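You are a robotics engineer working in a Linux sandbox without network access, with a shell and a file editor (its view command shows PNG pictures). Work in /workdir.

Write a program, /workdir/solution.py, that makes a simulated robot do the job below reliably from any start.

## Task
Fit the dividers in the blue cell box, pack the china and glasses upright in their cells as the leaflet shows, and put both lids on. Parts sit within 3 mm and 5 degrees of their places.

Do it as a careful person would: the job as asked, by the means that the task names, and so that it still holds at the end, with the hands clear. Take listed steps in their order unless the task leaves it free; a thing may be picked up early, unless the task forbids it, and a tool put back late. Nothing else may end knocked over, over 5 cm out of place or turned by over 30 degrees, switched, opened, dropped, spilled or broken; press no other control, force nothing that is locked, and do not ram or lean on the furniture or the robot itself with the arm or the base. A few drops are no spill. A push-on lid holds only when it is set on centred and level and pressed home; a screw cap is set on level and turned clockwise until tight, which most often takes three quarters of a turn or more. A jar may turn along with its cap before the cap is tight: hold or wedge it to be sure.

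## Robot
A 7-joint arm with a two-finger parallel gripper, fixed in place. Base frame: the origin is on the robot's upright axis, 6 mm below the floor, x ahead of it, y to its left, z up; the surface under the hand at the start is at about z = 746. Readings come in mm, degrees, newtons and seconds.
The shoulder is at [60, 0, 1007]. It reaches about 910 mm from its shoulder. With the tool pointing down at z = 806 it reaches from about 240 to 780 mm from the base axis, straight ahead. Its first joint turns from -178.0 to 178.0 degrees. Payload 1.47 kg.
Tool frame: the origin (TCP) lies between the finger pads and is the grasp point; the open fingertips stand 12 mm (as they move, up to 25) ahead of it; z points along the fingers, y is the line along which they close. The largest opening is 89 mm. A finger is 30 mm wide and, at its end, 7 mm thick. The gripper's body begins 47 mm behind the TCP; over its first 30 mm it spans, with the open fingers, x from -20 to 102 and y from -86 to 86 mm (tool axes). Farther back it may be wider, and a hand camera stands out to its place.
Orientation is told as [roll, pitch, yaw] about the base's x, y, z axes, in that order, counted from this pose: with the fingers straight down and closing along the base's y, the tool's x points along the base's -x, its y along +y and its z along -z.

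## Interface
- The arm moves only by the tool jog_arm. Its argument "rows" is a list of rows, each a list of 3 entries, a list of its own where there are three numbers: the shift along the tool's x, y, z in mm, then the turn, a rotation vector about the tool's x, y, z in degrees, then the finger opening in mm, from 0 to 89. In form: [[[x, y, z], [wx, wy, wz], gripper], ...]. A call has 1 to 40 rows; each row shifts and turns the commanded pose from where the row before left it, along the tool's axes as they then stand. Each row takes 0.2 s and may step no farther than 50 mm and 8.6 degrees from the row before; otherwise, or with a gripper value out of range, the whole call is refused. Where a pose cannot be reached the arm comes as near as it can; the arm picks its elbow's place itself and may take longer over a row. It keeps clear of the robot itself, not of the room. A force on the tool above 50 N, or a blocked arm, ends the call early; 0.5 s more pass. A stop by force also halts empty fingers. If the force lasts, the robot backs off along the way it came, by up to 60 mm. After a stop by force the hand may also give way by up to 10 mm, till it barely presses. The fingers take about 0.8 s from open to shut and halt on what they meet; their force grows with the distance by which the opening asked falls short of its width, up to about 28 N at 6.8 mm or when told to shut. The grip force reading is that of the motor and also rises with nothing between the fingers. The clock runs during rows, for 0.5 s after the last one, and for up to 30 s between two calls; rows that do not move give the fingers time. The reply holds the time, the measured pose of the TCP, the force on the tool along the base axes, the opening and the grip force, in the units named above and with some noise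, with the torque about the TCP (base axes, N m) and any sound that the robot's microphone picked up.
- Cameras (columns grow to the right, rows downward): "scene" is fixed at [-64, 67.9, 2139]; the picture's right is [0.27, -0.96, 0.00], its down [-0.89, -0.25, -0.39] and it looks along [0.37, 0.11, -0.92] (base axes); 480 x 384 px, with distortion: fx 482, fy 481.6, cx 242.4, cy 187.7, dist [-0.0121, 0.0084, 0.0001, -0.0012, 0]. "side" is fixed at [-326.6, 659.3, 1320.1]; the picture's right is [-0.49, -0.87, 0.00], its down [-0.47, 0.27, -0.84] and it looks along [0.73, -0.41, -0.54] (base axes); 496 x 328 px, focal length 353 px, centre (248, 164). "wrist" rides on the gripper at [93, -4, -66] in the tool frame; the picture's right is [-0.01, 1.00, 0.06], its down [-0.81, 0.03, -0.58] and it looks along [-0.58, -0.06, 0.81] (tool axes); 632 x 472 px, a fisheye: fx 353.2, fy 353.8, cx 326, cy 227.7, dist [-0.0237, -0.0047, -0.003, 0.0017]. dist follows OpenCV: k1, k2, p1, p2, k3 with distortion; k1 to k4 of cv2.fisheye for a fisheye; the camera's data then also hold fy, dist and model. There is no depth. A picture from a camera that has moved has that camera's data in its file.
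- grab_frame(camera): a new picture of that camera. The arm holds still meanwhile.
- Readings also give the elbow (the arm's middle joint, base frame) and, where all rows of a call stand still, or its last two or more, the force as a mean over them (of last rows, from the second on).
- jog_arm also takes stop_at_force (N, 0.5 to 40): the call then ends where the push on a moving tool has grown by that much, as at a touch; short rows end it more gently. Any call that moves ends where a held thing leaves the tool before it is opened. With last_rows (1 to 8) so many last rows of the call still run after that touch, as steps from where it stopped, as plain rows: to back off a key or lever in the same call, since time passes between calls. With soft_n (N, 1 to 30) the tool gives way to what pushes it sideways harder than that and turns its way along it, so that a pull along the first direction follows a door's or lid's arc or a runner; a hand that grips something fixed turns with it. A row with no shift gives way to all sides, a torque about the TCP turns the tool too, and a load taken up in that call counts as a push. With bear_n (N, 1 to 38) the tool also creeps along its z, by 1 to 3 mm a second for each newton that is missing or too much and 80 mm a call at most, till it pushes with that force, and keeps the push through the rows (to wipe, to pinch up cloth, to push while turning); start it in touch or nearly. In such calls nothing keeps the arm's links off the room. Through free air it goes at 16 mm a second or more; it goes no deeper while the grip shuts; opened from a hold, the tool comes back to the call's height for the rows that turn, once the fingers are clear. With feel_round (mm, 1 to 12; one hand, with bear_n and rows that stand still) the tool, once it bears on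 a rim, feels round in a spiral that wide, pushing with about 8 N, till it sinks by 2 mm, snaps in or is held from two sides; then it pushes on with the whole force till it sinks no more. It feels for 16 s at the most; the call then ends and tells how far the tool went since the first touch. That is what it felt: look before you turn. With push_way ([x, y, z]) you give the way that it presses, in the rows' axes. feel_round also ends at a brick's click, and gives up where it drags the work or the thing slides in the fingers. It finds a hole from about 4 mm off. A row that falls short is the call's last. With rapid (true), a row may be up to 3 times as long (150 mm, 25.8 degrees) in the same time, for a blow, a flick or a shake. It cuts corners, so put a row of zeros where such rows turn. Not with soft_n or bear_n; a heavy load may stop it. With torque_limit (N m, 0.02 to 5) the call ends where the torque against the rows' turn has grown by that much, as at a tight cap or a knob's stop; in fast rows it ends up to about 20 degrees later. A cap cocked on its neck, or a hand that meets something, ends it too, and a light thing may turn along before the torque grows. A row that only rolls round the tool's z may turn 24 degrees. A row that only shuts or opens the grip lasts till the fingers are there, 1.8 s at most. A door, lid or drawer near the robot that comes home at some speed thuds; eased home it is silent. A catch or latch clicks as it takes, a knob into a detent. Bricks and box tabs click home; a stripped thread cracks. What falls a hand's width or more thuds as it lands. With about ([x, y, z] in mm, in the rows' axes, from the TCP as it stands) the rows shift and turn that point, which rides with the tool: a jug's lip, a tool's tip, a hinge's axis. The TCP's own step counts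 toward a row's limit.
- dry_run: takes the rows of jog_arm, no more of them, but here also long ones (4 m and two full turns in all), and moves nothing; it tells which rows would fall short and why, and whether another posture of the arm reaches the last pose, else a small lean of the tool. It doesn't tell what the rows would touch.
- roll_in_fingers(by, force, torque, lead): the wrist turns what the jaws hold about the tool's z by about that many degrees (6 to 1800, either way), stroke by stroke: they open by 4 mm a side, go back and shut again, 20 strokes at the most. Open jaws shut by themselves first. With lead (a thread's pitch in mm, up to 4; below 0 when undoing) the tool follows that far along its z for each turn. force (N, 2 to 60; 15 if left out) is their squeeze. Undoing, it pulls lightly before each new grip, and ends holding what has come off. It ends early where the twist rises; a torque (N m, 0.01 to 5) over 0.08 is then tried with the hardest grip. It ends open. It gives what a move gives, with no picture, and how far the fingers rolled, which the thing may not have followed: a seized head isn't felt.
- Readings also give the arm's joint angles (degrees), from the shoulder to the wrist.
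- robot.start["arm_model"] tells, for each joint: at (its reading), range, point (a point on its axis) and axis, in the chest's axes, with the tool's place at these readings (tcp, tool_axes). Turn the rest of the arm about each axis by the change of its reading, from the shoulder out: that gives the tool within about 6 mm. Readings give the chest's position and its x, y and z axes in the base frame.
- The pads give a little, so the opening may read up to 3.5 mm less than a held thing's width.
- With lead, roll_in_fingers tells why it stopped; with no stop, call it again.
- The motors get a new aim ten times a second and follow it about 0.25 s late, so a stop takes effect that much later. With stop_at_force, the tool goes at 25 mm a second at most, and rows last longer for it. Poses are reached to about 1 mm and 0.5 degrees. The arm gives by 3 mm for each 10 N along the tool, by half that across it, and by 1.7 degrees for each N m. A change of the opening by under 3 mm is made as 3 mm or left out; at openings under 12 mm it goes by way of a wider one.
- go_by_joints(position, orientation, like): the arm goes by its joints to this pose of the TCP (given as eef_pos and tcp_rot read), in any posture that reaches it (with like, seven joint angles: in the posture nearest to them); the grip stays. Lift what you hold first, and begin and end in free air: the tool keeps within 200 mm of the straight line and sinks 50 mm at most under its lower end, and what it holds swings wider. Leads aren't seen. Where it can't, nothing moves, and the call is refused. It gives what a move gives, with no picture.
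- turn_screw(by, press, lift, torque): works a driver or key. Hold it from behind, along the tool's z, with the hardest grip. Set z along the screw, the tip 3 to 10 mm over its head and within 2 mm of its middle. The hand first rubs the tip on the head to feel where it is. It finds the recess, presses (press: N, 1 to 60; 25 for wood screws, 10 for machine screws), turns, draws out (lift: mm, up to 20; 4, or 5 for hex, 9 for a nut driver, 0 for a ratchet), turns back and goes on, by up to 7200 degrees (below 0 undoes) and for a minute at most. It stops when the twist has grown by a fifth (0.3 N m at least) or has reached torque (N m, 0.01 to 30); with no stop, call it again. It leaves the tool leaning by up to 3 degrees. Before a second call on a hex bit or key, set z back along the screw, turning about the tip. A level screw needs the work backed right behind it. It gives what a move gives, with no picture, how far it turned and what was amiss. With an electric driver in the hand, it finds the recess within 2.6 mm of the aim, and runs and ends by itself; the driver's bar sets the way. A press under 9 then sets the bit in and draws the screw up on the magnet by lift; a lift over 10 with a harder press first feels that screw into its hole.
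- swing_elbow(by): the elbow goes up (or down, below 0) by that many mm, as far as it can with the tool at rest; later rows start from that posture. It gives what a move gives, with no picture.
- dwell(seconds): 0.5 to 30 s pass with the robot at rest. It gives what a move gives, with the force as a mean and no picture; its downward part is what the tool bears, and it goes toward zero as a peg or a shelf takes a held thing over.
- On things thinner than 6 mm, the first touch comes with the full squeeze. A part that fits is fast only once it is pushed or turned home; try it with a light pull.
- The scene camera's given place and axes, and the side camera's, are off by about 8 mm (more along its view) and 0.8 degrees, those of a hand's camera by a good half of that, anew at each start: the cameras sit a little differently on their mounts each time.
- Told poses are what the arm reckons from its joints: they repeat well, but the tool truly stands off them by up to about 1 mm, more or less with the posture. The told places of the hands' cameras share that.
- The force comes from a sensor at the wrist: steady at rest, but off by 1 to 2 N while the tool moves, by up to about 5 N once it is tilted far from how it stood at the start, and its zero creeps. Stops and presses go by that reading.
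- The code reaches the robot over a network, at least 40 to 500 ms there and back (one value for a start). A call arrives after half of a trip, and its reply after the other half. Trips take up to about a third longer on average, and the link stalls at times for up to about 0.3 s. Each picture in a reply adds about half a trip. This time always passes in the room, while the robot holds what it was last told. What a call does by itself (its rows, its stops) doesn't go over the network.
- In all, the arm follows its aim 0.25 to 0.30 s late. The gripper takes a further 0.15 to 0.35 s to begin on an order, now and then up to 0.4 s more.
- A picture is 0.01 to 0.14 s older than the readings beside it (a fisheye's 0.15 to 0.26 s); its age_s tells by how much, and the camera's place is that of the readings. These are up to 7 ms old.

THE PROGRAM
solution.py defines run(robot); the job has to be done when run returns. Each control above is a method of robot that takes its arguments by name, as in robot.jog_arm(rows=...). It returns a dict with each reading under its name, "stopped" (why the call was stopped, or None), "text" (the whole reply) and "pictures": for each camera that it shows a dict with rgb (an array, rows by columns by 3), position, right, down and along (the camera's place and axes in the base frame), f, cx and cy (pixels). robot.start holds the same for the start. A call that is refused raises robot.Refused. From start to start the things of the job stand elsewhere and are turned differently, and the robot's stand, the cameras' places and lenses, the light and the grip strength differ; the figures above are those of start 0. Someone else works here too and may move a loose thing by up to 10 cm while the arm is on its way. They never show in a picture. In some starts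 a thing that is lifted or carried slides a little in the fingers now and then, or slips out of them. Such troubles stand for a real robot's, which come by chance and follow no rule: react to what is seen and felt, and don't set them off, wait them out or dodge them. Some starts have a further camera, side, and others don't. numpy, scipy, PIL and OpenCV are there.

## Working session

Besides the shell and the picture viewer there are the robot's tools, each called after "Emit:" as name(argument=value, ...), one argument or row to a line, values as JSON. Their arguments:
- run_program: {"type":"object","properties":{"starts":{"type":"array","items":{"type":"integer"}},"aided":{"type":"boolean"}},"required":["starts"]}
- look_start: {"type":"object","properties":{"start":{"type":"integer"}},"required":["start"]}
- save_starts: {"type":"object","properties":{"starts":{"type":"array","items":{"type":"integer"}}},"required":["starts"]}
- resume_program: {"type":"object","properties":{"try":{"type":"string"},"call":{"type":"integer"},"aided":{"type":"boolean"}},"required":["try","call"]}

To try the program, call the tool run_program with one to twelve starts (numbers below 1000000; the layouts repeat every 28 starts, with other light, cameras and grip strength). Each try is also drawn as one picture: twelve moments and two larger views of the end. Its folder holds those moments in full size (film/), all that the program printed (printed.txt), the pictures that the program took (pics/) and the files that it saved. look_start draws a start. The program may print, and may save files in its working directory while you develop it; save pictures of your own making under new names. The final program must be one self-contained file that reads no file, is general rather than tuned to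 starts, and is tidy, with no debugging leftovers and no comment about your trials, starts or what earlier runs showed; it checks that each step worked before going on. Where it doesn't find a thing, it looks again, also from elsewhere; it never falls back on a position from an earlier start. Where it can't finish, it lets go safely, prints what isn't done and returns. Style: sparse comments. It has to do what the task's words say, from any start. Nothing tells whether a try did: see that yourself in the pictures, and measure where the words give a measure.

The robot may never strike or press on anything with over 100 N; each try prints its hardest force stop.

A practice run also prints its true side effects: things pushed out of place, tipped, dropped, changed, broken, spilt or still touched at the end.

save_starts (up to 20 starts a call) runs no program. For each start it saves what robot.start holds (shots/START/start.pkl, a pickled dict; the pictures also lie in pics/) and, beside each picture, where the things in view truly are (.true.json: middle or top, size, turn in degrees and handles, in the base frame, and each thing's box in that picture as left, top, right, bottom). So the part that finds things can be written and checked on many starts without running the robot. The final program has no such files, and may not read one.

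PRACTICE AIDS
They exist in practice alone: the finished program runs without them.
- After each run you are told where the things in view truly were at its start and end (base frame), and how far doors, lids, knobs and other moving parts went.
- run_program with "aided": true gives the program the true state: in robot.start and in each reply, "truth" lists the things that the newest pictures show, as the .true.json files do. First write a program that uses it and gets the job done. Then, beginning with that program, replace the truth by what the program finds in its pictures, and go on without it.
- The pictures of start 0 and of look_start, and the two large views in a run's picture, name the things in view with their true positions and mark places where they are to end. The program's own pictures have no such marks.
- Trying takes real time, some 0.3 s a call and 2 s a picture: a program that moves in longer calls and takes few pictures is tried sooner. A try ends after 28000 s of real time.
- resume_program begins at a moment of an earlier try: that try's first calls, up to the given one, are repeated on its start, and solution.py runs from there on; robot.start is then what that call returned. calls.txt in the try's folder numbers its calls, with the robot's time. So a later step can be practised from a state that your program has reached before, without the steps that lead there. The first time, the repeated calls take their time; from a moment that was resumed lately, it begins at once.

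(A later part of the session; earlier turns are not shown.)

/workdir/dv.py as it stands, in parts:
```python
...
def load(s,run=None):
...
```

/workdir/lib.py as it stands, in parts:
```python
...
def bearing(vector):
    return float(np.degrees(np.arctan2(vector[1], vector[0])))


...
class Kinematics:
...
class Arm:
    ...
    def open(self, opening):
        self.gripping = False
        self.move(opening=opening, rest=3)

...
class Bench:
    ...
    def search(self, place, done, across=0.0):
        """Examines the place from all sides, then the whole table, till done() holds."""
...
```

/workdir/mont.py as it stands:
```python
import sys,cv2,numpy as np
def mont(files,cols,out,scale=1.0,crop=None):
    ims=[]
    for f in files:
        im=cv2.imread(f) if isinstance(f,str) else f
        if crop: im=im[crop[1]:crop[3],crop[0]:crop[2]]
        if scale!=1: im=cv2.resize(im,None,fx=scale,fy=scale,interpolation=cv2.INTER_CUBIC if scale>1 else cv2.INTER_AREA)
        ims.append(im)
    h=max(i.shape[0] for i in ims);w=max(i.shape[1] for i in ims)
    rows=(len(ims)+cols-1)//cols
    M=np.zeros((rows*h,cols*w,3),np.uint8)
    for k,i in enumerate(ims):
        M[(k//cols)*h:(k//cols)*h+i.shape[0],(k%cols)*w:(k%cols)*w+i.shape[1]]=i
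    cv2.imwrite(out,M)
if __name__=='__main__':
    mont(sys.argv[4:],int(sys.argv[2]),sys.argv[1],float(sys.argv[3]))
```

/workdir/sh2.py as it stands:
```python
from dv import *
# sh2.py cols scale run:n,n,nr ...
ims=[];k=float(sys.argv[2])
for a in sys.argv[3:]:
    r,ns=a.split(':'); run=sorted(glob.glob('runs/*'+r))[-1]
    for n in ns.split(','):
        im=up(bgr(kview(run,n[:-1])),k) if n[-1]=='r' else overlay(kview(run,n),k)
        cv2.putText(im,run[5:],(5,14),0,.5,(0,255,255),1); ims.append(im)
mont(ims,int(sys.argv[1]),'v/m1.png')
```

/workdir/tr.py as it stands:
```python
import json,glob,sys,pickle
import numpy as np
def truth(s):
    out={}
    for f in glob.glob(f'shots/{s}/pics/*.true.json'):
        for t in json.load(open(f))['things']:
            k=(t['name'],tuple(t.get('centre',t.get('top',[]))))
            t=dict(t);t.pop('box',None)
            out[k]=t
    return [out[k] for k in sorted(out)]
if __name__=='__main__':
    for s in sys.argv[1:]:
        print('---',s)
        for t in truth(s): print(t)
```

```bash
cd /workdir && cat parts/30_find.py; cat mk.sh build.sh dbg_tail.py dbg_run.py test_tail.py; ls; ls runs 2>/dev/null | tail -20
```

```text
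# ---------------------------------------------------------------- finding things

class Plan:
    """A level grid onto which pictures are laid."""

    def __init__(self, centre, half, cell, yaw=0.0):
        self.cell, self.frame = cell, Pose(np.array(centre, float), yawed(yaw))
        self.half = np.ceil(np.broadcast_to(half, 2) / cell)
        x, y = np.meshgrid(*[np.arange(-n, n + 1) * cell for n in self.half])
        self.points = self.frame(np.dstack([x, y, 0 * x]))

    def cells(self, points):
        return self.frame.local(points)[..., :2] / self.cell + self.half

    def place(self, cells):
        flat = (np.asarray(cells, float) - self.half) * self.cell
        return self.frame(np.concatenate([flat, 0 * flat[..., :1]], -1))

    def pose(self, cell, yaw):
        return Pose(self.points[cell], self.frame.R @ yawed(yaw))

    def inside(self, points, margin=0.0):
        """The cells that lie at least margin within the points' hull; a margin below 0 widens it."""
        mask = np.zeros(self.points.shape[:2], np.uint8)
        if len(points):
            cv2.fillConvexPoly(mask, cv2.convexHull(self.cells(points).round().astype(np.int32)), 1)
        depth = cv2.distanceTransform(mask, cv2.DIST_L2, 5) - cv2.distanceTransform(1 - mask, cv2.DIST_L2, 5)
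        return depth > margin / self.cell

    def lay(self, view, image, lift=0.0):
        pixels = view.project(self.points + UP * lift)
        return sample(image, pixels), cv2.erode((sample(view.clear, pixels) > 0.99).astype(np.uint8), None) > 0


def edge_field(tones, blur, level):
    """Edges as complex numbers: size up to 1, angle twice that of the edge's normal."""
    tones = cv2.GaussianBlur(tones, (0, 0), blur)
    light = cv2.GaussianBlur(tones[..., 0], (0, 0), 3) + 25
    slope = cv2.Sobel(tones, cv2.CV_32F, 1, 0) + 1j * cv2.Sobel(tones, cv2.CV_32F, 0, 1)
    field = np.sum(slope ** 2, -1) / (8 * light) ** 2
    return field / (np.abs(field) + level ** 2)


def peaks(score, spacing, count):
    rows, columns = np.nonzero((score == ndimage.maximum_filter(score, spacing)) & (score > 0))
    order = np.argsort(-score[rows, columns])[:count]
    return list(zip(rows[order], columns[order]))


def warmth(rgb):
    return np.log((rgb[..., 0] + 10) / (rgb[..., 2] + 10))


def otsu(values):
    level, _ = cv2.threshold(np.clip(values * 128 + 64, 0, 255).astype(np.uint8), 0, 1, cv2.THRESH_OTSU)
    return (level - 64) / 128


def mosaic(plan, views):
    """Each place as the steepest views of it show it."""
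    total, weights = 0.0, 1e-9
    for view in views:
        colour, clear = plan.lay(view, view.rgb)
        weight = clear * unit(view.pose.p - plan.points)[..., 2] ** 12
        total, weights = total + colour * weight[..., None], weights + weight
    return (total / weights[..., None]).astype(np.float32), weights > 1e-3


def table_span(view, shoulder):
    """The first and last bearing from the shoulder at which the scene camera shows the wooden top."""
    azimuths = np.arange(-160, 161, 2.0)
    points = [[at_height(shoulder + r * heading(a), ROUGH_TABLE) for a in azimuths] for r in range(400, 900, 20)]
    warm = warmth(cv2.GaussianBlur(view.rgb, (0, 0), 1))
    wooden = azimuths[np.sum(sample(warm, view.project(points)) > otsu(warm), 0) >= 3]
    return wooden.min(), wooden.max()


def largest_outline(mask, opening):
    mask = cv2.morphologyEx(mask.astype(np.uint8), cv2.MORPH_OPEN, np.ones((opening, opening)))
    outlines, _ = cv2.findContours(mask, cv2.RETR_EXTERNAL, cv2.CHAIN_APPROX_SIMPLE)
    return max(outlines, key=cv2.contourArea, default=None)


def table_and_leaflet(plan, views, known, shoulder):
    """The corners of the table top, and points on the leaflet, which leans back from its foot."""
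    picture, seen = mosaic(plan, [view.without(known) for view in views])
    warm = warmth(cv2.blur(picture, (3, 3)))
    wood = seen & (warm > otsu(warm[seen]))
    corners = cv2.boxPoints(cv2.minAreaRect(largest_outline(wood, 7)))
    sheet = largest_outline(plan.inside(plan.place(corners), 30) & seen & ~wood, 11)
    if sheet is None:
        return plan.place(corners), np.zeros((0, 3))
    outline = plan.place(cv2.approxPolyDP(cv2.convexHull(sheet), 3, True)[:, 0])
    back = heading(bearing(outline.mean(0) - shoulder))
    sides = [(a, b) for a, b in zip(outline, np.roll(outline, 1, 0)) if ((a + b) / 2 - outline.mean(0)) @ back < 0]
    a, b = max(sides, key=lambda side: abs(np.cross(side[1] - side[0], back)[2]))
    slope = np.cross(UP, unit(b - a))
    slope = UP + 0.55 * slope * np.sign(slope @ back)
    foot = line(a - 15 * unit(b - a), b + 15 * unit(b - a), UP, step=12).points
    return plan.place(corners), np.concatenate([foot + slope * z for z in range(0, 280, 12)])


def edges_at(plan, views, lift):
    """The edges on which the views agree when they are laid out at that height."""
    total, weights = 0.0, 0.05
    for view in views:
        tones, clear = plan.lay(view, view.tones, lift)
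        weight = ndimage.binary_erosion(clear, iterations=2) * unit(view.pose.p - plan.points)[..., 2] ** 4
        total, weights = total + edge_field(tones, 0.6, 0.012 * plan.cell) * weight, weights + weight
    return total / weights


def rectangles(plan, views, half, lift, allowed):
    """Likely poses of a level rectangle that stands lift over the plan, best first."""
    field = ndimage.gaussian_filter(edges_at(plan, views, lift), 1.2)
    best, chosen = np.zeros(field.shape), np.zeros(field.shape)
    n = int(1.15 * np.hypot(*half) / plan.cell) + 1
    for yaw in range(0, 180, 4):
        across = (field * np.exp(-2j * np.radians(yaw))).real.astype(np.float32)
        for scale in (0.96, 1.04, 1.12):
            score = []
            for a, b, out in rim_sides(half, 0, 6):
                kernel = np.zeros((2 * n + 1, 2 * n + 1), np.float32)
                ends = (np.array([a, b]) @ yawed(yaw).T * scale / plan.cell + n)[:, :2].round().astype(int)
                cv2.line(kernel, *ends.tolist(), 1.0)
                score.append(cv2.filter2D(across, -1, kernel / kernel.sum()) * (1 if out[0] else -1))
            score = np.mean(score, 0) + np.min(score, 0)
            chosen[score > best] = yaw
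            best = np.maximum(best, score)
    return [plan.pose(at, chosen[at]) for at in peaks(best * allowed, 9, 4)]


def roundness(field, radius):
    n = int(radius) + 3
    offset = np.arange(-n, n + 1) + 1j * np.arange(-n, n + 1)[:, None]
    band = np.exp(-0.5 * ((np.abs(offset) - radius) / 0.8) ** 2)
    kernel = band / band.sum() * np.exp(2j * np.angle(offset))
    return cv2.filter2D(field.real, -1, kernel.real) + cv2.filter2D(field.imag, -1, kernel.imag)


def tint_at(views, points):
    """Red against green and green against blue, as logarithms, or None where no view shows the points' colour."""
    colours = np.concatenate([sample(view.rgb, view.project(points[view.sees(points)])) for view in views])
    colours = colours[colours.max(1, initial=0) < 248]
    return np.median(-np.diff(np.log(colours + 12)), 0) if len(colours) > 5 else None


def likeness(shape, views, pose, scale, white):
    """How well the colour at that pose suits the shape, from 0.65 to 1."""
    slanted = [view for view in views if unit(pose.local(view.pose.p))[2] < 0.96]
    ring = np.array([heading(angle) * 12 + UP * shape.belly for angle in range(0, 360, 15)])
    tint = tint_at(slanted or views, pose(ring * scale))
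    if tint is None:
        return 0.8
    excess = tint - white - np.clip(tint - white, *zip(shape.red, shape.yellow))
    return 0.65 + 0.35 * float(np.exp(-(norm(excess) / 0.1) ** 2))


def nearest(views, point, count):
    return sorted(views, key=lambda view: (not view.sees(point), apart(view.pose.p, point)))[:count]


def standing_pieces(plan, views, shapes, scale, white, allowed):
    """Guesses (score, shape, pose) at upright pieces of the shapes listed, a shape once for each piece."""
    fields = {z: edges_at(plan, views, z * scale) for z in {z for shape in shapes for _, z in shape.circles}}
    for shape in set(shapes):
        score = np.mean([roundness(fields[z], r * scale / plan.cell) for r, z in shape.circles], 0)
        places = []
        for at in peaks(score * allowed, 9, 40):
            pose = plan.pose(at, 0)
            near = nearest(views, pose(UP * shape.belly), 4)
            places.append((score[at] * likeness(shape, near, pose, scale, white) ** 2, pose, near))
        for _, pose, near in sorted(places, key=lambda place: -place[0])[:shapes.count(shape) + 4]:
            found = fit(near, shape, pose, scale, [5, 5, 0, 0, 0, 0], (5, 3, 2))
            yield found.quality * likeness(shape, near, found.pose, scale, white), shape, found.pose


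def lying_pieces(plan, views, shapes, scale, white, allowed):
    """The same for pieces on their sides."""
    field = ndimage.gaussian_filter(edges_at(plan, views, 19 * scale), 0.8)
    n = int(50 / plan.cell)
    for shape in set(shapes) - {POT_LID}:
        outline = shape.edges(shape.lying().local(UP * 1000))
        best, chosen = np.zeros(field.shape), np.zeros(field.shape)
        for yaw in range(0, 360, 8):
            points = (shape.lying()(outline.points) @ yawed(yaw).T * scale / plan.cell + n).round().astype(int)
            along = outline.along @ (yawed(yaw) @ shape.lying().R).T
            kernel = np.zeros((2 * n + 1, 2 * n + 1), complex)
            np.add.at(kernel, (points[:, 1], points[:, 0]), -(along[:, 0] + 1j * along[:, 1]) ** 2)
            score = cv2.filter2D(field.real, -1, kernel.real) + cv2.filter2D(field.imag, -1, kernel.imag)
            chosen[score > best] = yaw
            best = np.maximum(best, score)
        for at, flip, slope in itertools.product(peaks(best * allowed, 7, 4), (0, 180), (0, 7)):
            frame, rest = plan.pose(at, chosen[at] + flip), shape.lying(slope)
            near = nearest(views, frame.p, 3)
            found = fit(near, shape, frame @ Pose(rest.p * scale, rest.R), scale, [6, 4, 1, 0, 3, 8], about=frame)
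            yield found.quality * likeness(shape, near, found.pose, scale, white), shape, found.pose


def tumbled_poses(plan, views, shape, scale, attitudes, top):
    """Likely poses of a shape in any of these attitudes, with its middle up to top over the plan, best first."""
    middle = UP * shape.height * scale / 2
    n = int(norm(hull_of(shape) * scale - middle).max() / plan.cell) + 2
    lifts = np.arange(-n, top / plan.cell + n) * plan.cell
    volumes = [np.complex64([ndimage.gaussian_filter(edges_at(plan, [view], z), 0.7) for z in lifts]) for view in views]
    size, places = np.array(volumes[0].shape) - 2 * n, []
    for R in attitudes:
        score, count = 0.0, 0
        for view, volume in zip(views, volumes):
            ray = view.pose.p - plan.frame.p - UP * top / 2
            edges = shape.edges((ray @ R + middle) / scale)
            edges = edges[::len(edges) // 40 + 1]
            along = edges.along @ R.T
            along = unit(along - along[:, 2:] * ray / ray[2]) @ [1, 1j, 0]
            cells = ((edges.points * scale - middle) @ R.T / plan.cell + n).round().astype(int)
            for (x, y, z), weight in zip(cells, np.complex64(-along.conj() ** 2)):
                score = score + volume[z:z + size[0]:3, y:y + size[1], x:x + size[2]] * weight
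            count += len(edges)
        for at in peaks(score.real.max(0), 9, 3):
            point = plan.points[n:, n:][at] + UP * 3 * plan.cell * score.real.argmax(0)[at]
            places.append((score.real.max(0)[at] / count, Pose(point - R @ middle, R)))
    return [pose for _, pose in sorted(places, key=lambda place: -place[0])]


def leanings(tilts, step):
    return [turn(heading(angle) * tilt) for tilt in tilts
            for angle in np.linspace(0, 360, int(360 * np.sin(np.radians(tilt)) / step) + 1, endpoint=False)]


def strips(plan, views, lift, length, allowed, count):
    """Poses of thin, straight, level strips that stand lift over the plan, best first."""
    field = edges_at(plan, views, lift)
    size = field.shape[::-1]
    best, chosen = np.zeros(field.shape), np.zeros(field.shape)
    for yaw in np.arange(0, 180, 1.5):
        level = cv2.getRotationMatrix2D(tuple(plan.half), yaw, 1)
        rows = cv2.warpAffine(-(field * np.exp(-2j * np.radians(yaw))).real, level, size)
        score = cv2.warpAffine(cv2.blur(rows, (int(length / plan.cell), 5)), level, size, flags=cv2.WARP_INVERSE_MAP)
        chosen[score > best] = yaw
        best = np.maximum(best, score)
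    poses = []
    for at in peaks(best * allowed, 7, 300):
        if len(poses) < count and not any(in_line(pose, plan.points[at], 6) for pose in poses):
            poses.append(plan.pose(at, chosen[at]))
    return poses


def in_line(pose, point, margin):
    x, y, _ = np.abs(pose.local(point))
    return x < 130 and y < margin


def slide_to_ends(views, shape, pose, scale, span):
    """Shifts a divider lengthwise to where its ends show best; gives that pose and how well they show."""
    shifts = np.arange(-span, span + 0.1, 0.75)[:, None] * pose.R[:, 0]
    total, count = 0.0, 8
    for view in views:
        edges = shape.ends(pose.local(view.pose.p) / scale)
        points = pose(edges.points * scale) + shifts[:, None]
        pixels = view.project(points)
        along = unit(view.project(points + edges.along @ pose.R.T) - pixels)
        change = [norm(sample(view.tones, pixels + way) - sample(view.tones, pixels - way))
                  for way in (along[..., ::-1] * [1, -1], along)]
        step = (change[0] - change[1]) / (sample(view.tones, pixels)[..., 0] + 25)
        clear = sample(view.clear, pixels) > 0.99
        total, count = total + np.sum(clear * np.tanh(np.maximum(step, 0) / 0.12), 1), count + clear.sum(1)
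    best = np.argmax(total / count)
    return pose.shifted(shifts[best]), float((total / count)[best])


def standing_dividers(plan, views, scale, allowed, feet):
    """Guesses (score, shape, pose) at upright dividers that stand at these heights over the plan."""
    for foot in np.array(feet) * scale:
        for pose in strips(plan, views, foot + Divider.height * scale, 150 * scale, allowed, 14):
            pose = best_of(fit(views, SHORT, pose.nudged([0, y, foot, 0, 0, 0]), scale, [0, 2, 0.5, 0, 0, 1], (3, 2, 2))
                           for y in (-3, 0, 3)).pose
            for shape, weight in ((LONG, 1.15), (SHORT, 1.0)):
                slid, ends = slide_to_ends(views, shape, pose, scale, 45)
                found = fit(views, shape, slid, scale, [2, 2, 1, 0, 0, 1], (2, 2))
                if sample(np.float32(allowed), plan.cells(found.pose(hull_of(shape) * scale))).mean() > 0.85:
                    yield weight * (found.quality * ends) ** 0.8, shape, found.pose


#!/bin/bash
cd /workdir; ./build.sh; cat lib.py dbg_tail.py dbg_run.py > solution.py; python3 -c "import solution"
#!/bin/bash
cd /workdir; cat parts/*.py > ${1:-lib.py}

import pickle
def note(*a):
    def f(x):
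        if isinstance(x,(float,np.floating)): return f'{x:.2f}'
        if isinstance(x,np.ndarray): return '['+' '.join(f'{v:.1f}' for v in x.ravel())+']'
        return str(x)
    with open('log.txt','a') as o: o.write(f'#{_n[0]} '+' '.join(map(f,a))+'\n')
_n=[0]
def _look(self):
    r=self.robot.grab_frame(camera='wrist'); p=dict(r['pictures']['wrist']); _n[0]+=1; p['truth']=r.get('truth'); _truth(_bench[0],r)
    p.update(eef=self.reply['eef_pos'],rot=self.reply['tcp_rot'],gap=self.gap,q=self.joints,mount=self.mount)
    b=_bench[0]
    p['state']=dict(scale=b.scale,level=b.level,white=b.white,things=[(t.shape.name,t.pose.p,t.pose.R,t.packed,t is b.held) for t in b.things],grip=b.hold and (b.hold.p,b.hold.R),rack=b.rack,fixtures=b.fixtures,todo=len(b.todo),corners=b.corners,leaflet=b.leaflet)
    pickle.dump(p,open(f'k{_n[0]:03d}.pkl','wb'))
    return View(p,self.mount,self.pose,self.gap)
Arm.look=_look
_bench=[None]; _init=Bench.__init__
def _binit(self,robot): _bench[0]=self; _init(self,robot)
Bench.__init__=_binit
_rd=Arm._read
def _read(self,reply):
    _rd(self,reply); self.reply=reply
    if reply is not self.robot.start: _n[0]+=1
    with open('moves.txt','a') as o: o.write(f"#{_n[0]} t={reply['t']} {reply['eef_pos']} {reply['tcp_rot']} F={self.force.round(1).tolist()} T={reply['wrist_torque']} gap={self.gap} gf={reply['grip_force']} q={self.joints.round().tolist()} {reply['stopped'] or ''} {[l for l in reply['text'].splitlines() if 'sound' in l or 'heard' in l or 'short' in l] or ''}\n")
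Arm._read=_read

def _truth(b,reply):
    for t in reply.get('truth') or []:
        m=np.array(t.get('centre',[0,0,0]),float)
        if apart(m,b.arm.pose.p)<12 or apart(m,(b.arm.pose@b.arm.camera).p)<12:
            note('truth',t.get('name'),m,b.arm.pose.local(m),b.box and b.box.pose.local(m),t.get('tilt'))
_op=Arm.open
def _open(self,o):
    if 'truth' in self.robot.start: note('before'); self.look()
    _op(self,o)
    if 'truth' in self.robot.start: note('opened'); self.look()
Arm.open=_open
_run=run
def run(robot):
    pickle.dump(robot.start, open('start.pkl', 'wb'))
    _run(robot)
    for l in open('log.txt'):
        if any(w in l for w in ('GONE','SLI','NOT F','TROUBLE','REGRASP','WARN')): print(l.rstrip()[:150])

_drop=[False]; _done=set(); _rng=[None]
CHANCE=dict()
_approach=Packer.approach
def approach(self,seat):
    k=len(STEPS)-len(self.todo); arm=self.arm
    if _rng[0] is None: _rng[0]=np.random.default_rng(int(self.robot.start['pictures']['wrist']['rgb'].sum()))
    if k not in _done and _rng[0].random()<CHANCE.get(k,0.0):
        path=self.route(arm.aim,self.raised(self.box.pose@seat@self.hold.inverse()))
        over=[j for j,p in enumerate(path[:-1]) if np.all(abs(self.box.pose.local((p@self.hold).p)[:2])<np.array(Box.half)*self.scale)]
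        j=over[-1] if _rng[0].random()<0.4 else _rng[0].choice(over)
        jog=self.robot.jog_arm
        class R:
            Refused=self.robot.Refused; start=self.robot.start; dwell=self.robot.dwell
            @staticmethod
            def jog_arm(rows,**o):
                n=len(rows)-len(path)+j
                for r in rows[max(n-1,0):]: r[2]=max(arm.gap+12,16)
                return jog(rows=rows[:n+3]+[[[0,0,0],[0,0,0],rows[-1][2]]]*2)
        arm.robot=R; arm.gripping=False; arm.move(*path); arm.robot=self.robot
        note('WARN test drop',self.held.shape.name,len(path)-2-j,self.box.pose.local(self.cloud(self.held).mean(0)))
        _done.add(k)
        raise Gone
    _done.add(k)
    _approach(self,seat)
Packer.approach=approach
build.sh
dbg_run.py
dbg_snap.py
dbg_tail.py
dv.py
e1.py
ed.py
extra.json
ld.py
lib.py
mk.sh
mkt.sh
mont.py
mv.sh
o1.txt
o2.txt
parts
parts_024
parts_old
pics
raw.py
refine.py
runs
sh2.py
shots
show.py
solution.py
src
st.py
start0
t1.py
t10.py
t11.py
t12.py
t13.py
t14.py
t15.py
t16.py
t17.py
t18.py
t19.py
t2.py
t20.py
t21.py
t22.py
t23.py
t24.py
t25.py
t26.py
t27.py
t28.py
t29.py
t3.py
t30.py
t31.py
t32.py
t33.py
t34.py
t35.py
t36.py
t37.py
t38.py
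t39.py
t4.py
t40.py
t41.py
t42.py
t43.py
t44.py
t45.py
t46.py
t47.py
t48.py
t49.py
t5.py
t6.py
t60.py
t61.py
t62.py
t63.py
t64.py
t7.py
t8.py
t9.py
test_tail.py
tr.py
v
zm.py
024_start112
024_start113
024_start114
024_start115
024_start116
024_start117
024_start118
024_start119
024_start120
024_start121
024_start122
024_start123
025_start103
025_start113
025_start115
025_start123
026_start103
026_start113
026_start115
026_start123
```

```bash
cd /workdir && cat mv.sh; grep -n "WARN\|GONE\|straighten" runs/026_start113/log.txt | cut -c1-220 | tail -40; tail -30 runs/026_start113/moves.txt | cut -c1-260
```

```text
#!/bin/bash
# mv.sh run a b : merged log
r=$(ls -d /workdir/runs/*$1 | tail -1)
cat $r/moves.txt $r/log.txt | awk -v a=$2 -v b=$3 '{n=substr($1,2)+0; if(n>=a&&n<=b) print n" "$0}' | sort -s -n -k1,1 | cut -d' ' -f2- | sed 's/the force on the tool changed by as much as was asked.*/TOUCH/; s/; the commanded.*//; s/\.0,/,/g; s/, /,/g; s/stopped in //' | cut -c1-${4:-200}
102:#268 WARN test drop glass 1 [-26.3 53.4 150.7]
103:#268 GONE glass [434.9 391.8 918.9]
104:#304 straighten [103.2 -16.0 -58.4 128.0 -7.1 68.3 -133.2]
105:#330 straighten [-3.1 22.4 38.5 105.7 -15.8 37.8 -1.5]
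106:#338 straighten [33.2 14.6 45.0 104.9 -11.4 64.9 43.6]
107:#343 straighten [50.3 -19.4 31.2 145.3 -3.8 35.7 41.2]
108:#360 straighten [57.0 53.6 36.4 43.7 -28.3 88.8 21.3]
109:#368 straighten [38.5 37.0 47.6 78.0 -27.2 76.5 -121.2]
110:#403 straighten [-6.3 24.6 131.2 142.3 -44.8 47.6 71.3]
111:#404 WARN refused it found no way there; nothing moved
112:#405 WARN refused it found no way there; nothing moved
113:#406 WARN refused it found no way there; nothing moved
115:#409 straighten [26.2 46.0 107.8 123.7 -44.4 78.3 -66.1]
116:#410 WARN refused it found no way there; nothing moved
117:#411 WARN refused it found no way there; nothing moved
118:#412 WARN refused it found no way there; nothing moved
128:#436 straighten [-79.1 -40.3 114.0 105.6 41.4 62.7 16.8]
149:#485 straighten [-69.9 -49.1 149.9 75.9 -9.3 87.1 -48.9]
161:#526 straighten [78.8 13.7 -47.1 106.0 11.0 65.2 4.2]
165:#542 GONE glass [325.5 457.7 769.6]
166:#543 straighten [30.1 20.6 32.3 112.0 -14.1 51.1 -93.2]
167:#554 straighten [35.9 20.3 35.9 96.1 -12.8 67.9 -2.3]
168:#595 straighten [59.7 54.1 -33.5 42.0 26.7 89.2 2.7]
169:#621 straighten [83.5 -11.9 -46.2 126.9 -9.5 61.6 -131.7]
170:#629 straighten [79.0 8.8 30.9 113.5 -25.4 67.2 118.7]
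171:#661 straighten [56.5 -18.1 -44.8 131.1 -14.2 62.5 -128.1]
172:#666 straighten [62.5 -4.4 44.4 121.6 3.6 61.7 98.2]
173:#669 WARN travel 
174:#669 straighten [163.0 -6.9 -41.8 120.6 -18.0 62.4 83.6]
175:#670 WARN refused it found no way there; nothing moved
176:#673 WARN travel 
177:#673 straighten [155.5 -11.5 -31.7 127.4 -20.1 56.7 65.4]
178:#674 WARN refused it found no way there; nothing moved
179:#675 WARN refused it found no way there; nothing moved
180:#676 WARN refused it found no way there; nothing moved
181:#677 WARN travel 
182:#677 straighten [175.4 -10.5 -49.9 116.5 -16.2 71.9 101.2]
183:#678 WARN refused it found no way there; nothing moved
184:#679 WARN refused it found no way there; nothing moved
185:#680 WARN refused it found no way there; nothing moved
#647 t=1296.6 [-32.2, 660.7, 933.8] [0.2, 19.9, -157.0] F=[0.9, 0.7, -1.1] T=[-0.08, 0.08, -0.01] gap=88.7 gf=0.1 q=[109.0, 40.0, -7.0, 69.0, -16.0, 69.0, 86.0]  
#648 t=1297.4 [-32.1, 660.6, 935.5] [0.1, 19.9, -157.1] F=[0.7, 0.8, -1.1] T=[-0.1, 0.06, -0.02] gap=88.7 gf=0.0 q=[109.0, 39.0, -7.0, 69.0, -16.0, 69.0, 86.0]  
#650 t=1303.4 [-21.7, 665.2, 961.0] [-0.1, 0.1, -6.3] F=[0.6, 0.8, -0.8] T=[-0.11, 0.1, 0.0] gap=88.7 gf=0.1 q=[87.0, 46.0, 20.0, 52.0, -14.0, 83.0, -71.0]  
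#651 t=1304.2 [-22.0, 665.0, 960.9] [-0.1, 0.1, -6.3] F=[0.7, 0.8, -0.9] T=[-0.12, 0.11, 0.0] gap=88.7 gf=0.1 q=[87.0, 46.0, 20.0, 52.0, -14.0, 83.0, -71.0]  
#653 t=1317.7 [566.4, 80.3, 958.4] [-0.3, 0.3, -160.0] F=[0.6, 0.8, -1.0] T=[-0.12, 0.11, 0.01] gap=88.7 gf=0.0 q=[30.0, 9.0, -22.0, 108.0, 4.0, 63.0, -14.0]  
#654 t=1318.4 [566.2, 80.7, 958.8] [-0.3, 0.2, -159.9] F=[0.8, 0.9, -0.9] T=[-0.14, 0.14, 0.01] gap=88.7 gf=0.0 q=[30.0, 9.0, -22.0, 108.0, 4.0, 63.0, -14.0]  
#656 t=1320.1 [460.7, 87.7, 934.8] [0.3, 19.9, -156.9] F=[0.7, 0.6, -0.8] T=[-0.09, 0.07, -0.02] gap=88.7 gf=0.0 q=[31.0, -23.0, -21.0, 151.0, -8.0, 31.0, -6.0]  
#657 t=1320.9 [462.0, 87.8, 934.9] [-0.3, 19.9, -157.1] F=[0.7, 0.8, -0.7] T=[-0.11, 0.08, -0.03] gap=88.7 gf=0.0 q=[32.0, -22.0, -21.0, 150.0, -7.0, 31.0, -7.0]  
#659 t=1325.8 [457.4, 56.2, 959.7] [0.2, -0.1, -32.0] F=[0.7, 0.7, -0.6] T=[-0.11, 0.11, 0.01] gap=88.7 gf=0.1 q=[56.0, -18.0, -45.0, 131.0, -14.0, 62.0, -128.0]  
#660 t=1326.6 [457.5, 56.1, 959.8] [0.2, -0.1, -32.1] F=[0.7, 0.9, -0.5] T=[-0.14, 0.12, 0.01] gap=88.7 gf=0.1 q=[56.0, -18.0, -45.0, 131.0, -14.0, 62.0, -128.0]  
#662 t=1337.8 [525.4, 66.4, 1060.8] [-0.1, -0.1, -172.0] F=[0.3, 0.7, -0.7] T=[-0.11, 0.05, 0.0] gap=88.7 gf=0.1 q=[41.0, -2.0, -32.0, 104.0, -1.0, 78.0, 1.0]  
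#663 t=1339.3 [525.3, 66.2, 1061.5] [-0.1, -0.1, -171.8] F=[0.7, 0.8, -0.8] T=[-0.12, 0.1, 0.01] gap=88.7 gf=0.0 q=[19.0, -2.0, -11.0, 104.0, -0.0, 78.0, 0.0]  
#664 t=1344.8 [-77.8, 428.0, 959.0] [0.1, 0.0, -173.1] F=[0.6, 0.5, -0.7] T=[-0.07, 0.1, 0.01] gap=88.7 gf=0.0 q=[62.0, -4.0, 44.0, 122.0, 4.0, 62.0, 98.0]  
#665 t=1345.5 [-78.7, 428.1, 960.2] [0.1, -0.1, -173.1] F=[0.7, 0.7, -0.7] T=[-0.09, 0.12, 0.0] gap=88.7 gf=0.1 q=[62.0, -4.0, 44.0, 122.0, 4.0, 62.0, 98.0]  
#667 t=1348.8 [-84.5, 447.6, 1061.1] [0.2, -0.1, -72.1] F=[0.8, 0.7, -0.6] T=[-0.11, 0.12, 0.0] gap=88.7 gf=0.0 q=[66.0, -2.0, 41.0, 103.0, 1.0, 78.0, -1.0]  
#668 t=1350.4 [-84.8, 447.1, 1062.1] [0.2, -0.2, -72.2] F=[0.7, 0.7, -0.7] T=[-0.11, 0.11, -0.01] gap=88.7 gf=0.0 q=[85.0, -2.0, 22.0, 103.0, 0.0, 79.0, -0.0]  
#669 t=1354.6 [-131.7, 419.0, 985.8] [-0.3, 11.8, -134.2] F=[0.5, 1.0, -0.9] T=[-0.11, 0.05, 0.0] gap=88.7 gf=0.1 q=[163.0, -7.0, -42.0, 121.0, -18.0, 62.0, 84.0]  ["out of reach, approached as far as the arm can: row 11 (row 11: the arm would meet the robot's
#670 t=1357.4 [-136.8, 427.5, 1062.2] [-0.1, -0.1, -65.2] F=[0.5, 0.7, -0.4] T=[-0.1, 0.08, 0.01] gap=88.7 gf=0.0 q=[151.0, -2.0, -36.0, 103.0, -1.0, 79.0, 1.0]  
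#671 t=1359.8 [-118.7, 391.0, 1062.3] [-0.1, 0.1, 4.3] F=[0.3, 1.1, -0.6] T=[-0.16, 0.05, 0.0] gap=88.7 gf=0.1 q=[151.0, -12.0, -32.0, 112.0, -6.0, 78.0, -64.0]  
#672 t=1361.4 [-118.8, 390.8, 1061.8] [0.0, 0.2, 4.5] F=[0.5, 0.8, -0.4] T=[-0.11, 0.08, 0.01] gap=88.7 gf=0.1 q=[112.0, -10.0, 2.0, 112.0, 1.0, 78.0, -70.0]  
#673 t=1366.6 [-147.2, 399.0, 980.2] [0.2, 12.9, -111.1] F=[0.5, 0.8, -0.6] T=[-0.1, 0.08, 0.01] gap=88.7 gf=0.1 q=[156.0, -12.0, -32.0, 127.0, -20.0, 57.0, 65.0]  ["out of reach, approached as far as the arm can: row 18 (row 18: the arm would meet the robot's
#674 t=1368.8 [-155.9, 415.4, 1056.8] [0.2, 0.9, -65.4] F=[0.7, 1.0, -1.0] T=[-0.16, 0.11, 0.0] gap=88.7 gf=0.1 q=[157.0, -4.0, -38.0, 106.0, -3.0, 76.0, 5.0]  ["out of reach, approached as far as the arm can: row 8 (row 8: the arm would meet the robot's body;
#675 t=1371.5 [-138.5, 381.5, 1062.0] [0.1, 0.2, 7.5] F=[0.3, 1.2, -0.7] T=[-0.18, 0.05, 0.01] gap=88.7 gf=0.0 q=[150.0, -11.0, -29.0, 112.0, -5.0, 78.0, -65.0]  
#676 t=1375.7 [-138.3, 381.9, 1062.0] [0.0, -0.3, -132.8] F=[0.2, 0.7, -0.6] T=[-0.11, 0.04, 0.01] gap=88.7 gf=0.1 q=[137.0, -10.0, -18.0, 112.0, -3.0, 78.0, 73.0]  
#677 t=1378.1 [-148.4, 389.8, 1012.0] [0.1, 7.5, -149.8] F=[0.3, 0.9, -0.7] T=[-0.13, 0.04, -0.01] gap=88.7 gf=0.1 q=[175.0, -10.0, -50.0, 116.0, -16.0, 72.0, 101.0]  ["out of reach, approached as far as the arm can: row 5 (row 5: the arm would meet the robot'
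#678 t=1381.3 [-161.2, 413.4, 1060.1] [0.1, 0.5, -65.5] F=[0.1, 0.8, -0.9] T=[-0.12, 0.03, 0.0] gap=88.7 gf=0.1 q=[174.0, -4.0, -54.0, 104.0, -4.0, 78.0, 6.0]  ["out of reach, approached as far as the arm can: row 13 (row 13: the arm would meet the robot's bod
#679 t=1383.9 [-142.3, 379.7, 1061.2] [-0.4, -0.2, 8.5] F=[0.5, 0.8, -1.4] T=[-0.11, 0.07, -0.01] gap=88.7 gf=0.0 q=[150.0, -11.0, -29.0, 111.0, -5.0, 79.0, -66.0]  
#680 t=1388.2 [-142.7, 378.9, 1061.9] [0.0, -0.1, -132.1] F=[0.4, 0.6, -0.8] T=[-0.1, 0.06, 0.02] gap=88.7 gf=0.0 q=[137.0, -10.0, -18.0, 112.0, -3.0, 78.0, 73.0]  
#681 t=1392.2 [36.6, 449.2, 1051.8] [-0.3, 0.0, -17.1] F=[0.2, 0.8, -0.5] T=[-0.13, 0.03, 0.01] gap=88.7 gf=0.0 q=[133.0, -7.0, -38.0, 109.0, -4.0, 77.0, -66.0]  
#682 t=1393.0 [37.5, 449.4, 1051.6] [0.1, -0.1, -16.9] F=[0.4, 0.8, -0.6] T=[-0.11, 0.08, -0.01] gap=88.7 gf=0.2 q=[138.0, -8.0, -42.0, 109.0, -6.0, 77.0, -66.0]  
```

```bash
cd /workdir && cat dv.py | head -80; cat > t65.py <<'E'
import glob,pickle,re,sys
import numpy as np
from lib import *
# azimuth of the table and range of arm azimuth used in runs
for d in sorted(glob.glob('runs/02[0-4]_start*')):
    ks=sorted(glob.glob(d+'/k*.pkl'))
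    if not ks: continue
    st=pickle.load(open(ks[min(40,len(ks)-1)],'rb'))['state']
    s=pickle.load(open(d+'/start.pkl','rb'))
    K=Kinematics(s)
    c=st['corners']
    az=[bearing(p-K.shoulder) for n,p,R,pk,h in st['things']]
    A=[]
    for l in open(d+'/moves.txt'):
        p=eval(re.search(r'\[[^\]]*\]',l).group(0)); A.append(bearing(np.array(p)-K.shoulder))
    print(d, 'corners az',np.round([bearing(p-K.shoulder) for p in c]), 'things',round(min(az)),round(max(az)),'arm',round(min(A)),round(max(A)), np.round(s['pictures']['scene']['position']))
E
./build.sh; python3 t65.py
```

```text
import sys,pickle,glob,json,time; sys.path.insert(0,'/workdir')
from lib import *
from mont import mont
np.set_printoptions(precision=2,suppress=True,linewidth=200)
def ld(f): return pickle.load(open(f,'rb'))
def up(a,k): return cv2.resize(a,None,fx=k,fy=k,interpolation=cv2.INTER_CUBIC)
def rot_of(rpy): return Rotation.from_euler('xyz',rpy,degrees=True).as_matrix()@HAND_DOWN
def view(f,mount=None,gap=89):
    p=ld(f); v=View(p,mount,Pose(np.array(p['eef']),rot_of(p['rot'])),p.get('gap',gap)); v.name=f.split('/')[-1]; return v
def bgr(v): return np.ascontiguousarray(v.rgb[...,::-1]).astype(np.uint8)
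def dots(im,uv,k,col=(0,255,0),r=1):
    for u in np.asarray(uv).reshape(-1,2): cv2.circle(im,(int(round((u[0]+.5)*k-.5)),int(round((u[1]+.5)*k-.5))),r,col,-1)
def ortho(v,pose,xr,yr,res):
    X,Y=np.meshgrid(np.arange(xr[0],xr[1],res),np.arange(yr[1],yr[0],-res))
    uv=v.project(pose(np.stack([X,Y,0*X],-1))).astype(np.float32)
    return cv2.remap(bgr(v),uv,None,cv2.INTER_CUBIC)
def grid(im,xr,yr,res,st=10):
    o=im.copy()
    for x in range(int(np.ceil(xr[0]/st))*st,int(xr[1]),st):
        c=int(round((x-xr[0])/res)); cv2.line(o,(c,0),(c,im.shape[0]),(255,255,0),1)
    for y in range(int(np.ceil(yr[0]/st))*st,int(yr[1]),st):
        c=int(round((yr[1]-y)/res)); cv2.line(o,(0,c),(im.shape[1],c),(255,255,0),1)
    o=cv2.addWeighted(o,.35,im,.65,0)
    for x in range(int(np.ceil(xr[0]/st))*st,int(xr[1]),st): cv2.putText(o,str(x),(int((x-xr[0])/res)+1,12),0,.4,(0,0,255),1)
    for y in range(int(np.ceil(yr[0]/st))*st,int(yr[1]),st): cv2.putText(o,str(y),(1,int((yr[1]-y)/res)-2),0,.4,(0,0,255),1)
    return o
def rays(v,uv):
    n=(np.asarray(uv,float)-v.centre)/v.focal; r=norm(n)+1e-12; t=r.copy(); k=v.dist
    for _ in range(8):
        t2=t*t; t=r/(1+t2*(k[0]+t2*(k[1]+t2*(k[2]+t2*k[3]))))
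    return np.concatenate([n*(np.sin(t)/r)[...,None],np.cos(t)[...,None]],-1)@v.pose.R.T
import os
from tr import truth
SH=np.array([60.,0,1007])
def load(s,run=None):
    r=run or sorted(glob.glob(f'runs/*_start{s}/c1.pkl'))[-1][:-7]
    V=[view(f) for f in sorted(glob.glob(r+'/s[0-9].pkl'))]; C=[view(f) for f in sorted(glob.glob(r+'/[cf][0-9].pkl'))]
    if not os.path.exists(r+'/cal.pkl'):
        p,R,sc=ld(r+'/box.pkl')
        f=fit(C+sorted(V,key=lambda v:apart(v.pose.p,p))[:3],Box(),Pose(p,R),sc,[10,10,10,0,0,3],(10,7,5,3,2,2,2),0.05,np.zeros(6))
        pickle.dump((f.pose.p,f.pose.R,f.scale,f.mount,f.quality),open(r+'/cal.pkl','wb'))
    p,R,sc,m,q=ld(r+'/cal.pkl')
    for v in V+C: v.remount(m); v.mask_gripper()
    B=Pose(p,R)
    if B.local(SH)[1]>0: B=Pose(B.p,B.R@yawed(180))
    return V,C,Fit(B,sc,m,q,1)
class Plot:
    def __init__(s,xr,yr,w=600,h=600,st=0.5):
        s.xr,s.yr,s.w,s.h=xr,yr,w,h; s.im=np.full((h,w,3),255,np.uint8)
        for x in np.arange(np.ceil(xr[0]/st)*st,xr[1],st): cv2.line(s.im,s.xy(x,yr[0]),s.xy(x,yr[1]),(220,)*3); cv2.putText(s.im,f'{x:g}',(s.xy(x,0)[0],h-3),0,.4,(0,0,0))
        for y in np.arange(np.ceil(yr[0]/st)*st,yr[1],st): cv2.line(s.im,s.xy(xr[0],y),s.xy(xr[1],y),(220,)*3); cv2.putText(s.im,f'{y:g}',(0,s.xy(0,y)[1]),0,.4,(0,0,0))
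    def xy(s,x,y): return int((x-s.xr[0])/(s.xr[1]-s.xr[0])*s.w),int((s.yr[1]-y)/(s.yr[1]-s.yr[0])*s.h)
    def plot(s,x,y,m='.',color=(200,0,200)):
        if m=='.': cv2.circle(s.im,s.xy(x,y),2,color,-1)
        else: cv2.drawMarker(s.im,s.xy(x,y),color,cv2.MARKER_TILTED_CROSS if m=='x' else cv2.MARKER_SQUARE,7)
SHAPES={s.name:s for s in (Box(),LID,LONG,SHORT,GLASS,EGG_CUP,SALT,PEPPER,VASE,POT,POT_LID)}
def kview(run,n):
    n=min(ks(run),key=lambda k:abs(k-int(n)))
    f=f'{run}/k{int(n):03d}.pkl'; p=ld(f); v=view(f,p['mount']); v.state=p['state']; return v
def overlay(v,k=1):
    im=up(bgr(v),k); st=v.state
    for name,p,R,packed,held in st['things']:
        P=v.hand@Pose(*st['grip']) if held else Pose(p,R)
        if norm(P.p-v.pose.p)>520: continue
        e=SHAPES[name].edges(P.local(v.pose.p)/st['scale'])
        dots(im,v.project(P(e.points*st['scale'])),k,(0,0,255) if held else (0,255,0),0 if k<1.5 else 1)
    if st['leaflet'] is not None: dots(im,v.project(st['leaflet']),k,(255,0,255),0)
    cv2.putText(im,v.name[1:-4],(5,im.shape[0]-8),0,.7,(0,255,255),2)
    return im
import lib
lib.note=print
class FakeRobot:
    def __init__(s,run): s.start=ld(run+'/start.pkl')
def bench(run,n):
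    b=(lib.Packer if hasattr(lib,'Packer') else Bench)(FakeRobot(run)); v=kview(run,n); st=v.state
    b.scale,b.level,b.white,b.corners,b.leaflet=[st[k] for k in ('scale','level','white','corners','leaflet')]
    for name,p,R,packed,held in st['things']:
        b.things.append(Thing(SHAPES[name],Pose(p,R),Pose(p,R) if packed else None))
        if held: b.held=b.things[-1]
    b.hold=st['grip'] and Pose(*st['grip'])
runs/020_start66 corners az [114.  -7.  23.  84.] things 18 101 arm 3 101 [ 475.  135. 1838.]
runs/020_start67 corners az [ 94. -36.  -4.  60.] things -17 68 arm -26 74 [  80.  147. 2132.]
runs/020_start69 corners az [114. -22.  12.  79.] things -1 93 arm -12 102 [ 248.  126. 1899.]
runs/020_start82 corners az [ 38. -89. -58.   5.] things -77 11 arm -79 14 [ 2.000e+00 -6.620e+02  2.145e+03]
runs/020_start84 corners az [111. -23.   9.  75.] things -9 89 arm -15 97 [ 215.   92. 1862.]
runs/020_start85 corners az [122. -12.  21.  87.] things 7 102 arm 0 109 [ 351.  118. 1872.]
runs/020_start86 corners az [111. -14.  17.  80.] things 2 88 arm -2 90 [ 541.  303. 1874.]
runs/020_start87 corners az [101. -29.   2.  67.] things -12 87 arm -21 87 [ 540. -152. 1820.]
runs/020_start88 corners az [119. -13.  19.  84.] things 4 99 arm -3 100 [ 371.   99. 1875.]
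runs/020_start89 corners az [-17.  17.  82. 116.] things 24 103 arm -13 112 [  79.  244. 1859.]
runs/021_start100 corners az [ 74. -56. -24.  41.] things -37 56 arm -48 56 [  13.    7. 2175.]
runs/021_start101 corners az [ 89. -37.  -6.  57.] things -22 69 arm -26 70 [ 600.  248. 2227.]
runs/021_start102 corners az [100. -20.   9.  70.] things 1 80 arm -11 80 [ 375.  146. 1865.]
runs/021_start89 corners az [-17.  17.  82. 116.] things 10 103 arm -3 103 [  79.  244. 1859.]
runs/021_start90 corners az [ 87. -35.  -5.  57.] things -17 75 arm -22 75 [ 476. -130. 1845.]
runs/021_start91 corners az [ 97. -34.  -2.  63.] things -17 74 arm -25 74 [ 374. -166. 1904.]
runs/021_start93 corners az [ 68. -60. -28.  36.] things -36 54 arm -51 54 [ 248.  338. 1886.]
runs/021_start96 corners az [110.  -8.  21.  81.] things 13 90 arm 3 95 [ 285.  214. 1882.]
runs/021_start98 corners az [-27.   6.  70. 103.] things -1 94 arm -9 94 [  62.  443. 1805.]
runs/021_start99 corners az [101. -27.   5.  69.] things -4 87 arm -14 93 [ 517.  -46. 1833.]
runs/022_start102 corners az [100. -20.   9.  70.] things 1 80 arm -11 80 [ 375.  146. 1865.]
runs/022_start103 corners az [ 94. -29.   1.  64.] things -13 79 arm -18 79 [ 635.  280. 1960.]
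runs/022_start104 corners az [100. -25.   5.  68.] things -6 82 arm -24 82 [ 183.  113. 1815.]
runs/022_start105 corners az [109. -25.   7.  73.] things -10 81 arm -14 89 [ 219. -115. 1834.]
runs/022_start106 corners az [105. -24.   8.  72.] things -6 80 arm -14 84 [ 263.  -88. 1833.]
runs/022_start107 corners az [117. -15.  18.  83.] things 2 99 arm -4 100 [ 444.  376. 1916.]
runs/022_start108 corners az [104. -24.   7.  71.] things -8 90 arm -14 90 [ 623.  161. 1957.]
runs/022_start109 corners az [106. -16.  14.  76.] things 12 94 arm -6 94 [ 432.  267. 2230.]
runs/023_start110 corners az [ 39. -88. -57.   5.] things -77 11 arm -77 12 [ 229.  -74. 1830.]
runs/023_start111 corners az [113. -16.  16.  81.] things 4 103 arm -7 103 [ 101.  287. 1878.]
runs/024_start112 corners az [111. -23.  10.  75.] things -9 89 arm -12 96 [  32. -141. 2132.]
runs/024_start113 corners az [122. -12.  21.  87.] things 7 102 arm -1 102 [ -34.  334. 1826.]
runs/024_start114 corners az [111. -14.  17.  80.] things 2 88 arm -3 92 [ 691.   17. 1802.]
runs/024_start115 corners az [102. -30.   2.  67.] things -12 87 arm -19 87 [ 296. -125. 2182.]
runs/024_start116 corners az [119. -13.  19.  84.] things 4 99 arm -5 102 [ 361.   99. 1874.]
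runs/024_start117 corners az [-17.  17.  82. 116.] things 10 103 arm -3 103 [ 207.  100. 1854.]
runs/024_start118 corners az [ 87. -35.  -5.  57.] things -15 75 arm -29 75 [ 274.  -14. 1844.]
runs/024_start119 corners az [ 97. -34.  -2.  63.] things -17 74 arm -28 77 [ 407.  257. 1939.]
runs/024_start120 corners az [109. -13.  17.  79.] things 4 92 arm -5 92 [  94.   49. 2186.]
runs/024_start121 corners az [ 68. -60. -28.  36.] things -36 54 arm -50 54 [ 221.  128. 2284.]
runs/024_start122 corners az [114.  -7.  23.  84.] things 18 101 arm 4 101 [ 497.  150. 1840.]
runs/024_start123 corners az [ 94. -35.  -4.  60.] things -18 68 arm -33 69 [ 297.  320. 1815.]
```

```bash
cd /workdir && ls runs/026_start113 | grep -v "^k" | head -20; ls runs/026_start113/film; python3 - <<'E'
import pickle,glob,numpy as np
for d in ['026_start113','024_start113','020_start85','020_start89','024_start117']:
    s=pickle.load(open('runs/'+d+'/start.pkl','rb'))
    print(d,{k:np.round(v['position']) for k,v in s['pictures'].items()})
E
grep -n "robot's body" runs/0*/moves.txt | cut -c1-150 | awk -F: '{print $1}' | uniq -c; grep "robot's body" runs/026_start113/moves.txt | sed 's/F=.*q=/q=/' | cut -c1-330 | head -20
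```

```text
calls.txt
film
film.png
log.txt
moves.txt
pics
printed.txt
solution.py
start.pkl
00_0s.png
01_37s.png
02_97s.png
03_146s.png
04_207s.png
05_299s.png
06_470s.png
07_675s.png
08_846s.png
09_990s.png
10_1242s.png
11_1393s.png
026_start113 {'scene': array([ -34.,  334., 1826.]), 'wrist': array([ 385.,  213., 1129.]), 'side': array([ 977., -310., 1276.])}
024_start113 {'scene': array([ -34.,  334., 1826.]), 'wrist': array([ 385.,  213., 1129.]), 'side': array([ 977., -310., 1276.])}
020_start85 {'scene': array([ 351.,  118., 1872.]), 'wrist': array([ 343.,   62., 1142.]), 'side': array([ 764., -542., 1057.])}
020_start89 {'scene': array([  79.,  244., 1859.]), 'wrist': array([ 380.,  155., 1104.]), 'side': array([ 729., -443., 1286.])}
024_start117 {'scene': array([ 207.,  100., 1854.]), 'wrist': array([ 246.,  311., 1049.]), 'side': array([ 630., -518., 1200.])}
      3 runs/013_start29/moves.txt
      3 runs/013_start33/moves.txt
      7 runs/026_start113/moves.txt
#484 t=944.8 [174.6, 530.2, 847.9] [0.2, -41.8, -44.7] q=[-70.0, -49.0, 150.0, 76.0, -9.0, 87.0, -49.0] stopped in row 3: the arm was blocked (arm near the robot's body); the commanded pose is now the measured one 
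#485 t=945.5 [174.2, 529.4, 845.9] [0.0, -41.9, -44.6] q=[-70.0, -49.0, 150.0, 76.0, -9.0, 87.0, -49.0] stopped in row 1: the arm was blocked (arm near the robot's body); the commanded pose is now the measured one 
#669 t=1354.6 [-131.7, 419.0, 985.8] [-0.3, 11.8, -134.2] q=[163.0, -7.0, -42.0, 121.0, -18.0, 62.0, 84.0]  ["out of reach, approached as far as the arm can: row 11 (row 11: the arm would meet the robot's body; short by 5.0 mm and 3.0 degrees)"]
#673 t=1366.6 [-147.2, 399.0, 980.2] [0.2, 12.9, -111.1] q=[156.0, -12.0, -32.0, 127.0, -20.0, 57.0, 65.0]  ["out of reach, approached as far as the arm can: row 18 (row 18: the arm would meet the robot's body; short by 2.0 mm and 3.0 degrees)"]
#674 t=1368.8 [-155.9, 415.4, 1056.8] [0.2, 0.9, -65.4] q=[157.0, -4.0, -38.0, 106.0, -3.0, 76.0, 5.0]  ["out of reach, approached as far as the arm can: row 8 (row 8: the arm would meet the robot's body; short by 5.0 mm and 3.0 degrees)"]
#677 t=1378.1 [-148.4, 389.8, 1012.0] [0.1, 7.5, -149.8] q=[175.0, -10.0, -50.0, 116.0, -16.0, 72.0, 101.0]  ["out of reach, approached as far as the arm can: row 5 (row 5: the arm would meet the robot's body; short by 7.0 mm and 3.0 degrees)"]
#678 t=1381.3 [-161.2, 413.4, 1060.1] [0.1, 0.5, -65.5] q=[174.0, -4.0, -54.0, 104.0, -4.0, 78.0, 6.0]  ["out of reach, approached as far as the arm can: row 13 (row 13: the arm would meet the robot's body; short by 3.0 mm and 3.0 degrees)"]
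```

View /workdir/runs/026_start113/film/11_1393s.png

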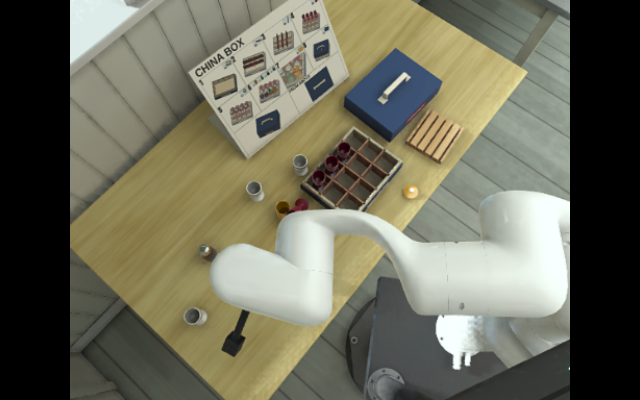

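```bash
cd /workdir && ./mv.sh 026_start113 470 560 230 | grep -v "t=" ; python3 sh2.py 3 0.8 026_start113:539,548,551,555 && echo ok
```

```text
#472 closed 33.70 36.69 [37.2 -0.2 58.7] [37.5 0.0 58.3] [0.7 0.6 0.0]
#474 hold glass [0.8 -0.1 -0.8] [0.4 1.1 0.0] 0.77 0.85 33.70
#474 REGRASP glass
#477 hold glass [-0.2 0.1 -0.4] [0.2 -0.4 0.0] 0.77 0.82 33.70
#481 lowered 3 [0.2 -0.2 1.3] [0.8 0.2 0.6] True
#484 grip glass 0.00 [535.1 76.7 812.5 180.0 0.0 0.0 0.0]
#485 straighten [-69.9 -49.1 149.9 75.9 -9.3 87.1 -48.9]
#490 sight glass [182.1 521.3 731.7] [-1.0 0.4 0.0] 0.00 0.80 1.00
#493 sight glass [182.5 521.5 732.2] [0.4 0.3 0.5] 0.01 0.78 1.00
#496 closed 36.00 36.69 [0.2 -0.6 80.7] [0.0 0.0 80.9] [1.0 0.6 0.2]
#498 hold glass [0.1 -0.3 -0.7] [0.2 -0.3 0.0] 0.81 0.88 36.00
#501 hold glass [-0.3 -0.4 -0.6] [0.3 -0.3 0.0] 0.73 0.77 36.00
#501 box [-0.0 0.1 -0.2] -0.09 0.88 0.65
#505 hold glass [-0.6 -0.4 -0.5] [0.3 -0.4 0.0] 0.73 0.80 36.00
#505 box [0.1 0.3 0.3] 0.03 0.87 0.77
#511 lowered 3 [0.6 -0.5 0.1] [0.9 0.4 0.3] True
#517 box [0.1 -0.1 -0.0] 0.06 0.94 0.85
#517 placed glass [0.9 -0.0 0.4] [0.8 0.5 -0.3] [0.0 0.0 0.0] 0.98
#526 straighten [78.8 13.7 -47.1 106.0 11.0 65.2 4.2]
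#537 found glass [326.6 456.3 741.9] -0.18 28.50 0.71
#537 grip glass 239.57 [528.2 59.8 759.9 283.0 0.0 0.0 -0.0]
#540 sight glass [326.9 455.9 741.9] [0.3 -0.4 0.1] 0.01 0.90 0.84
#542 GONE glass [325.5 457.7 769.6]
#543 straighten [30.1 20.6 32.3 112.0 -14.1 51.1 -93.2]
#554 straighten [35.9 20.3 35.9 96.1 -12.8 67.9 -2.3]
ok
```

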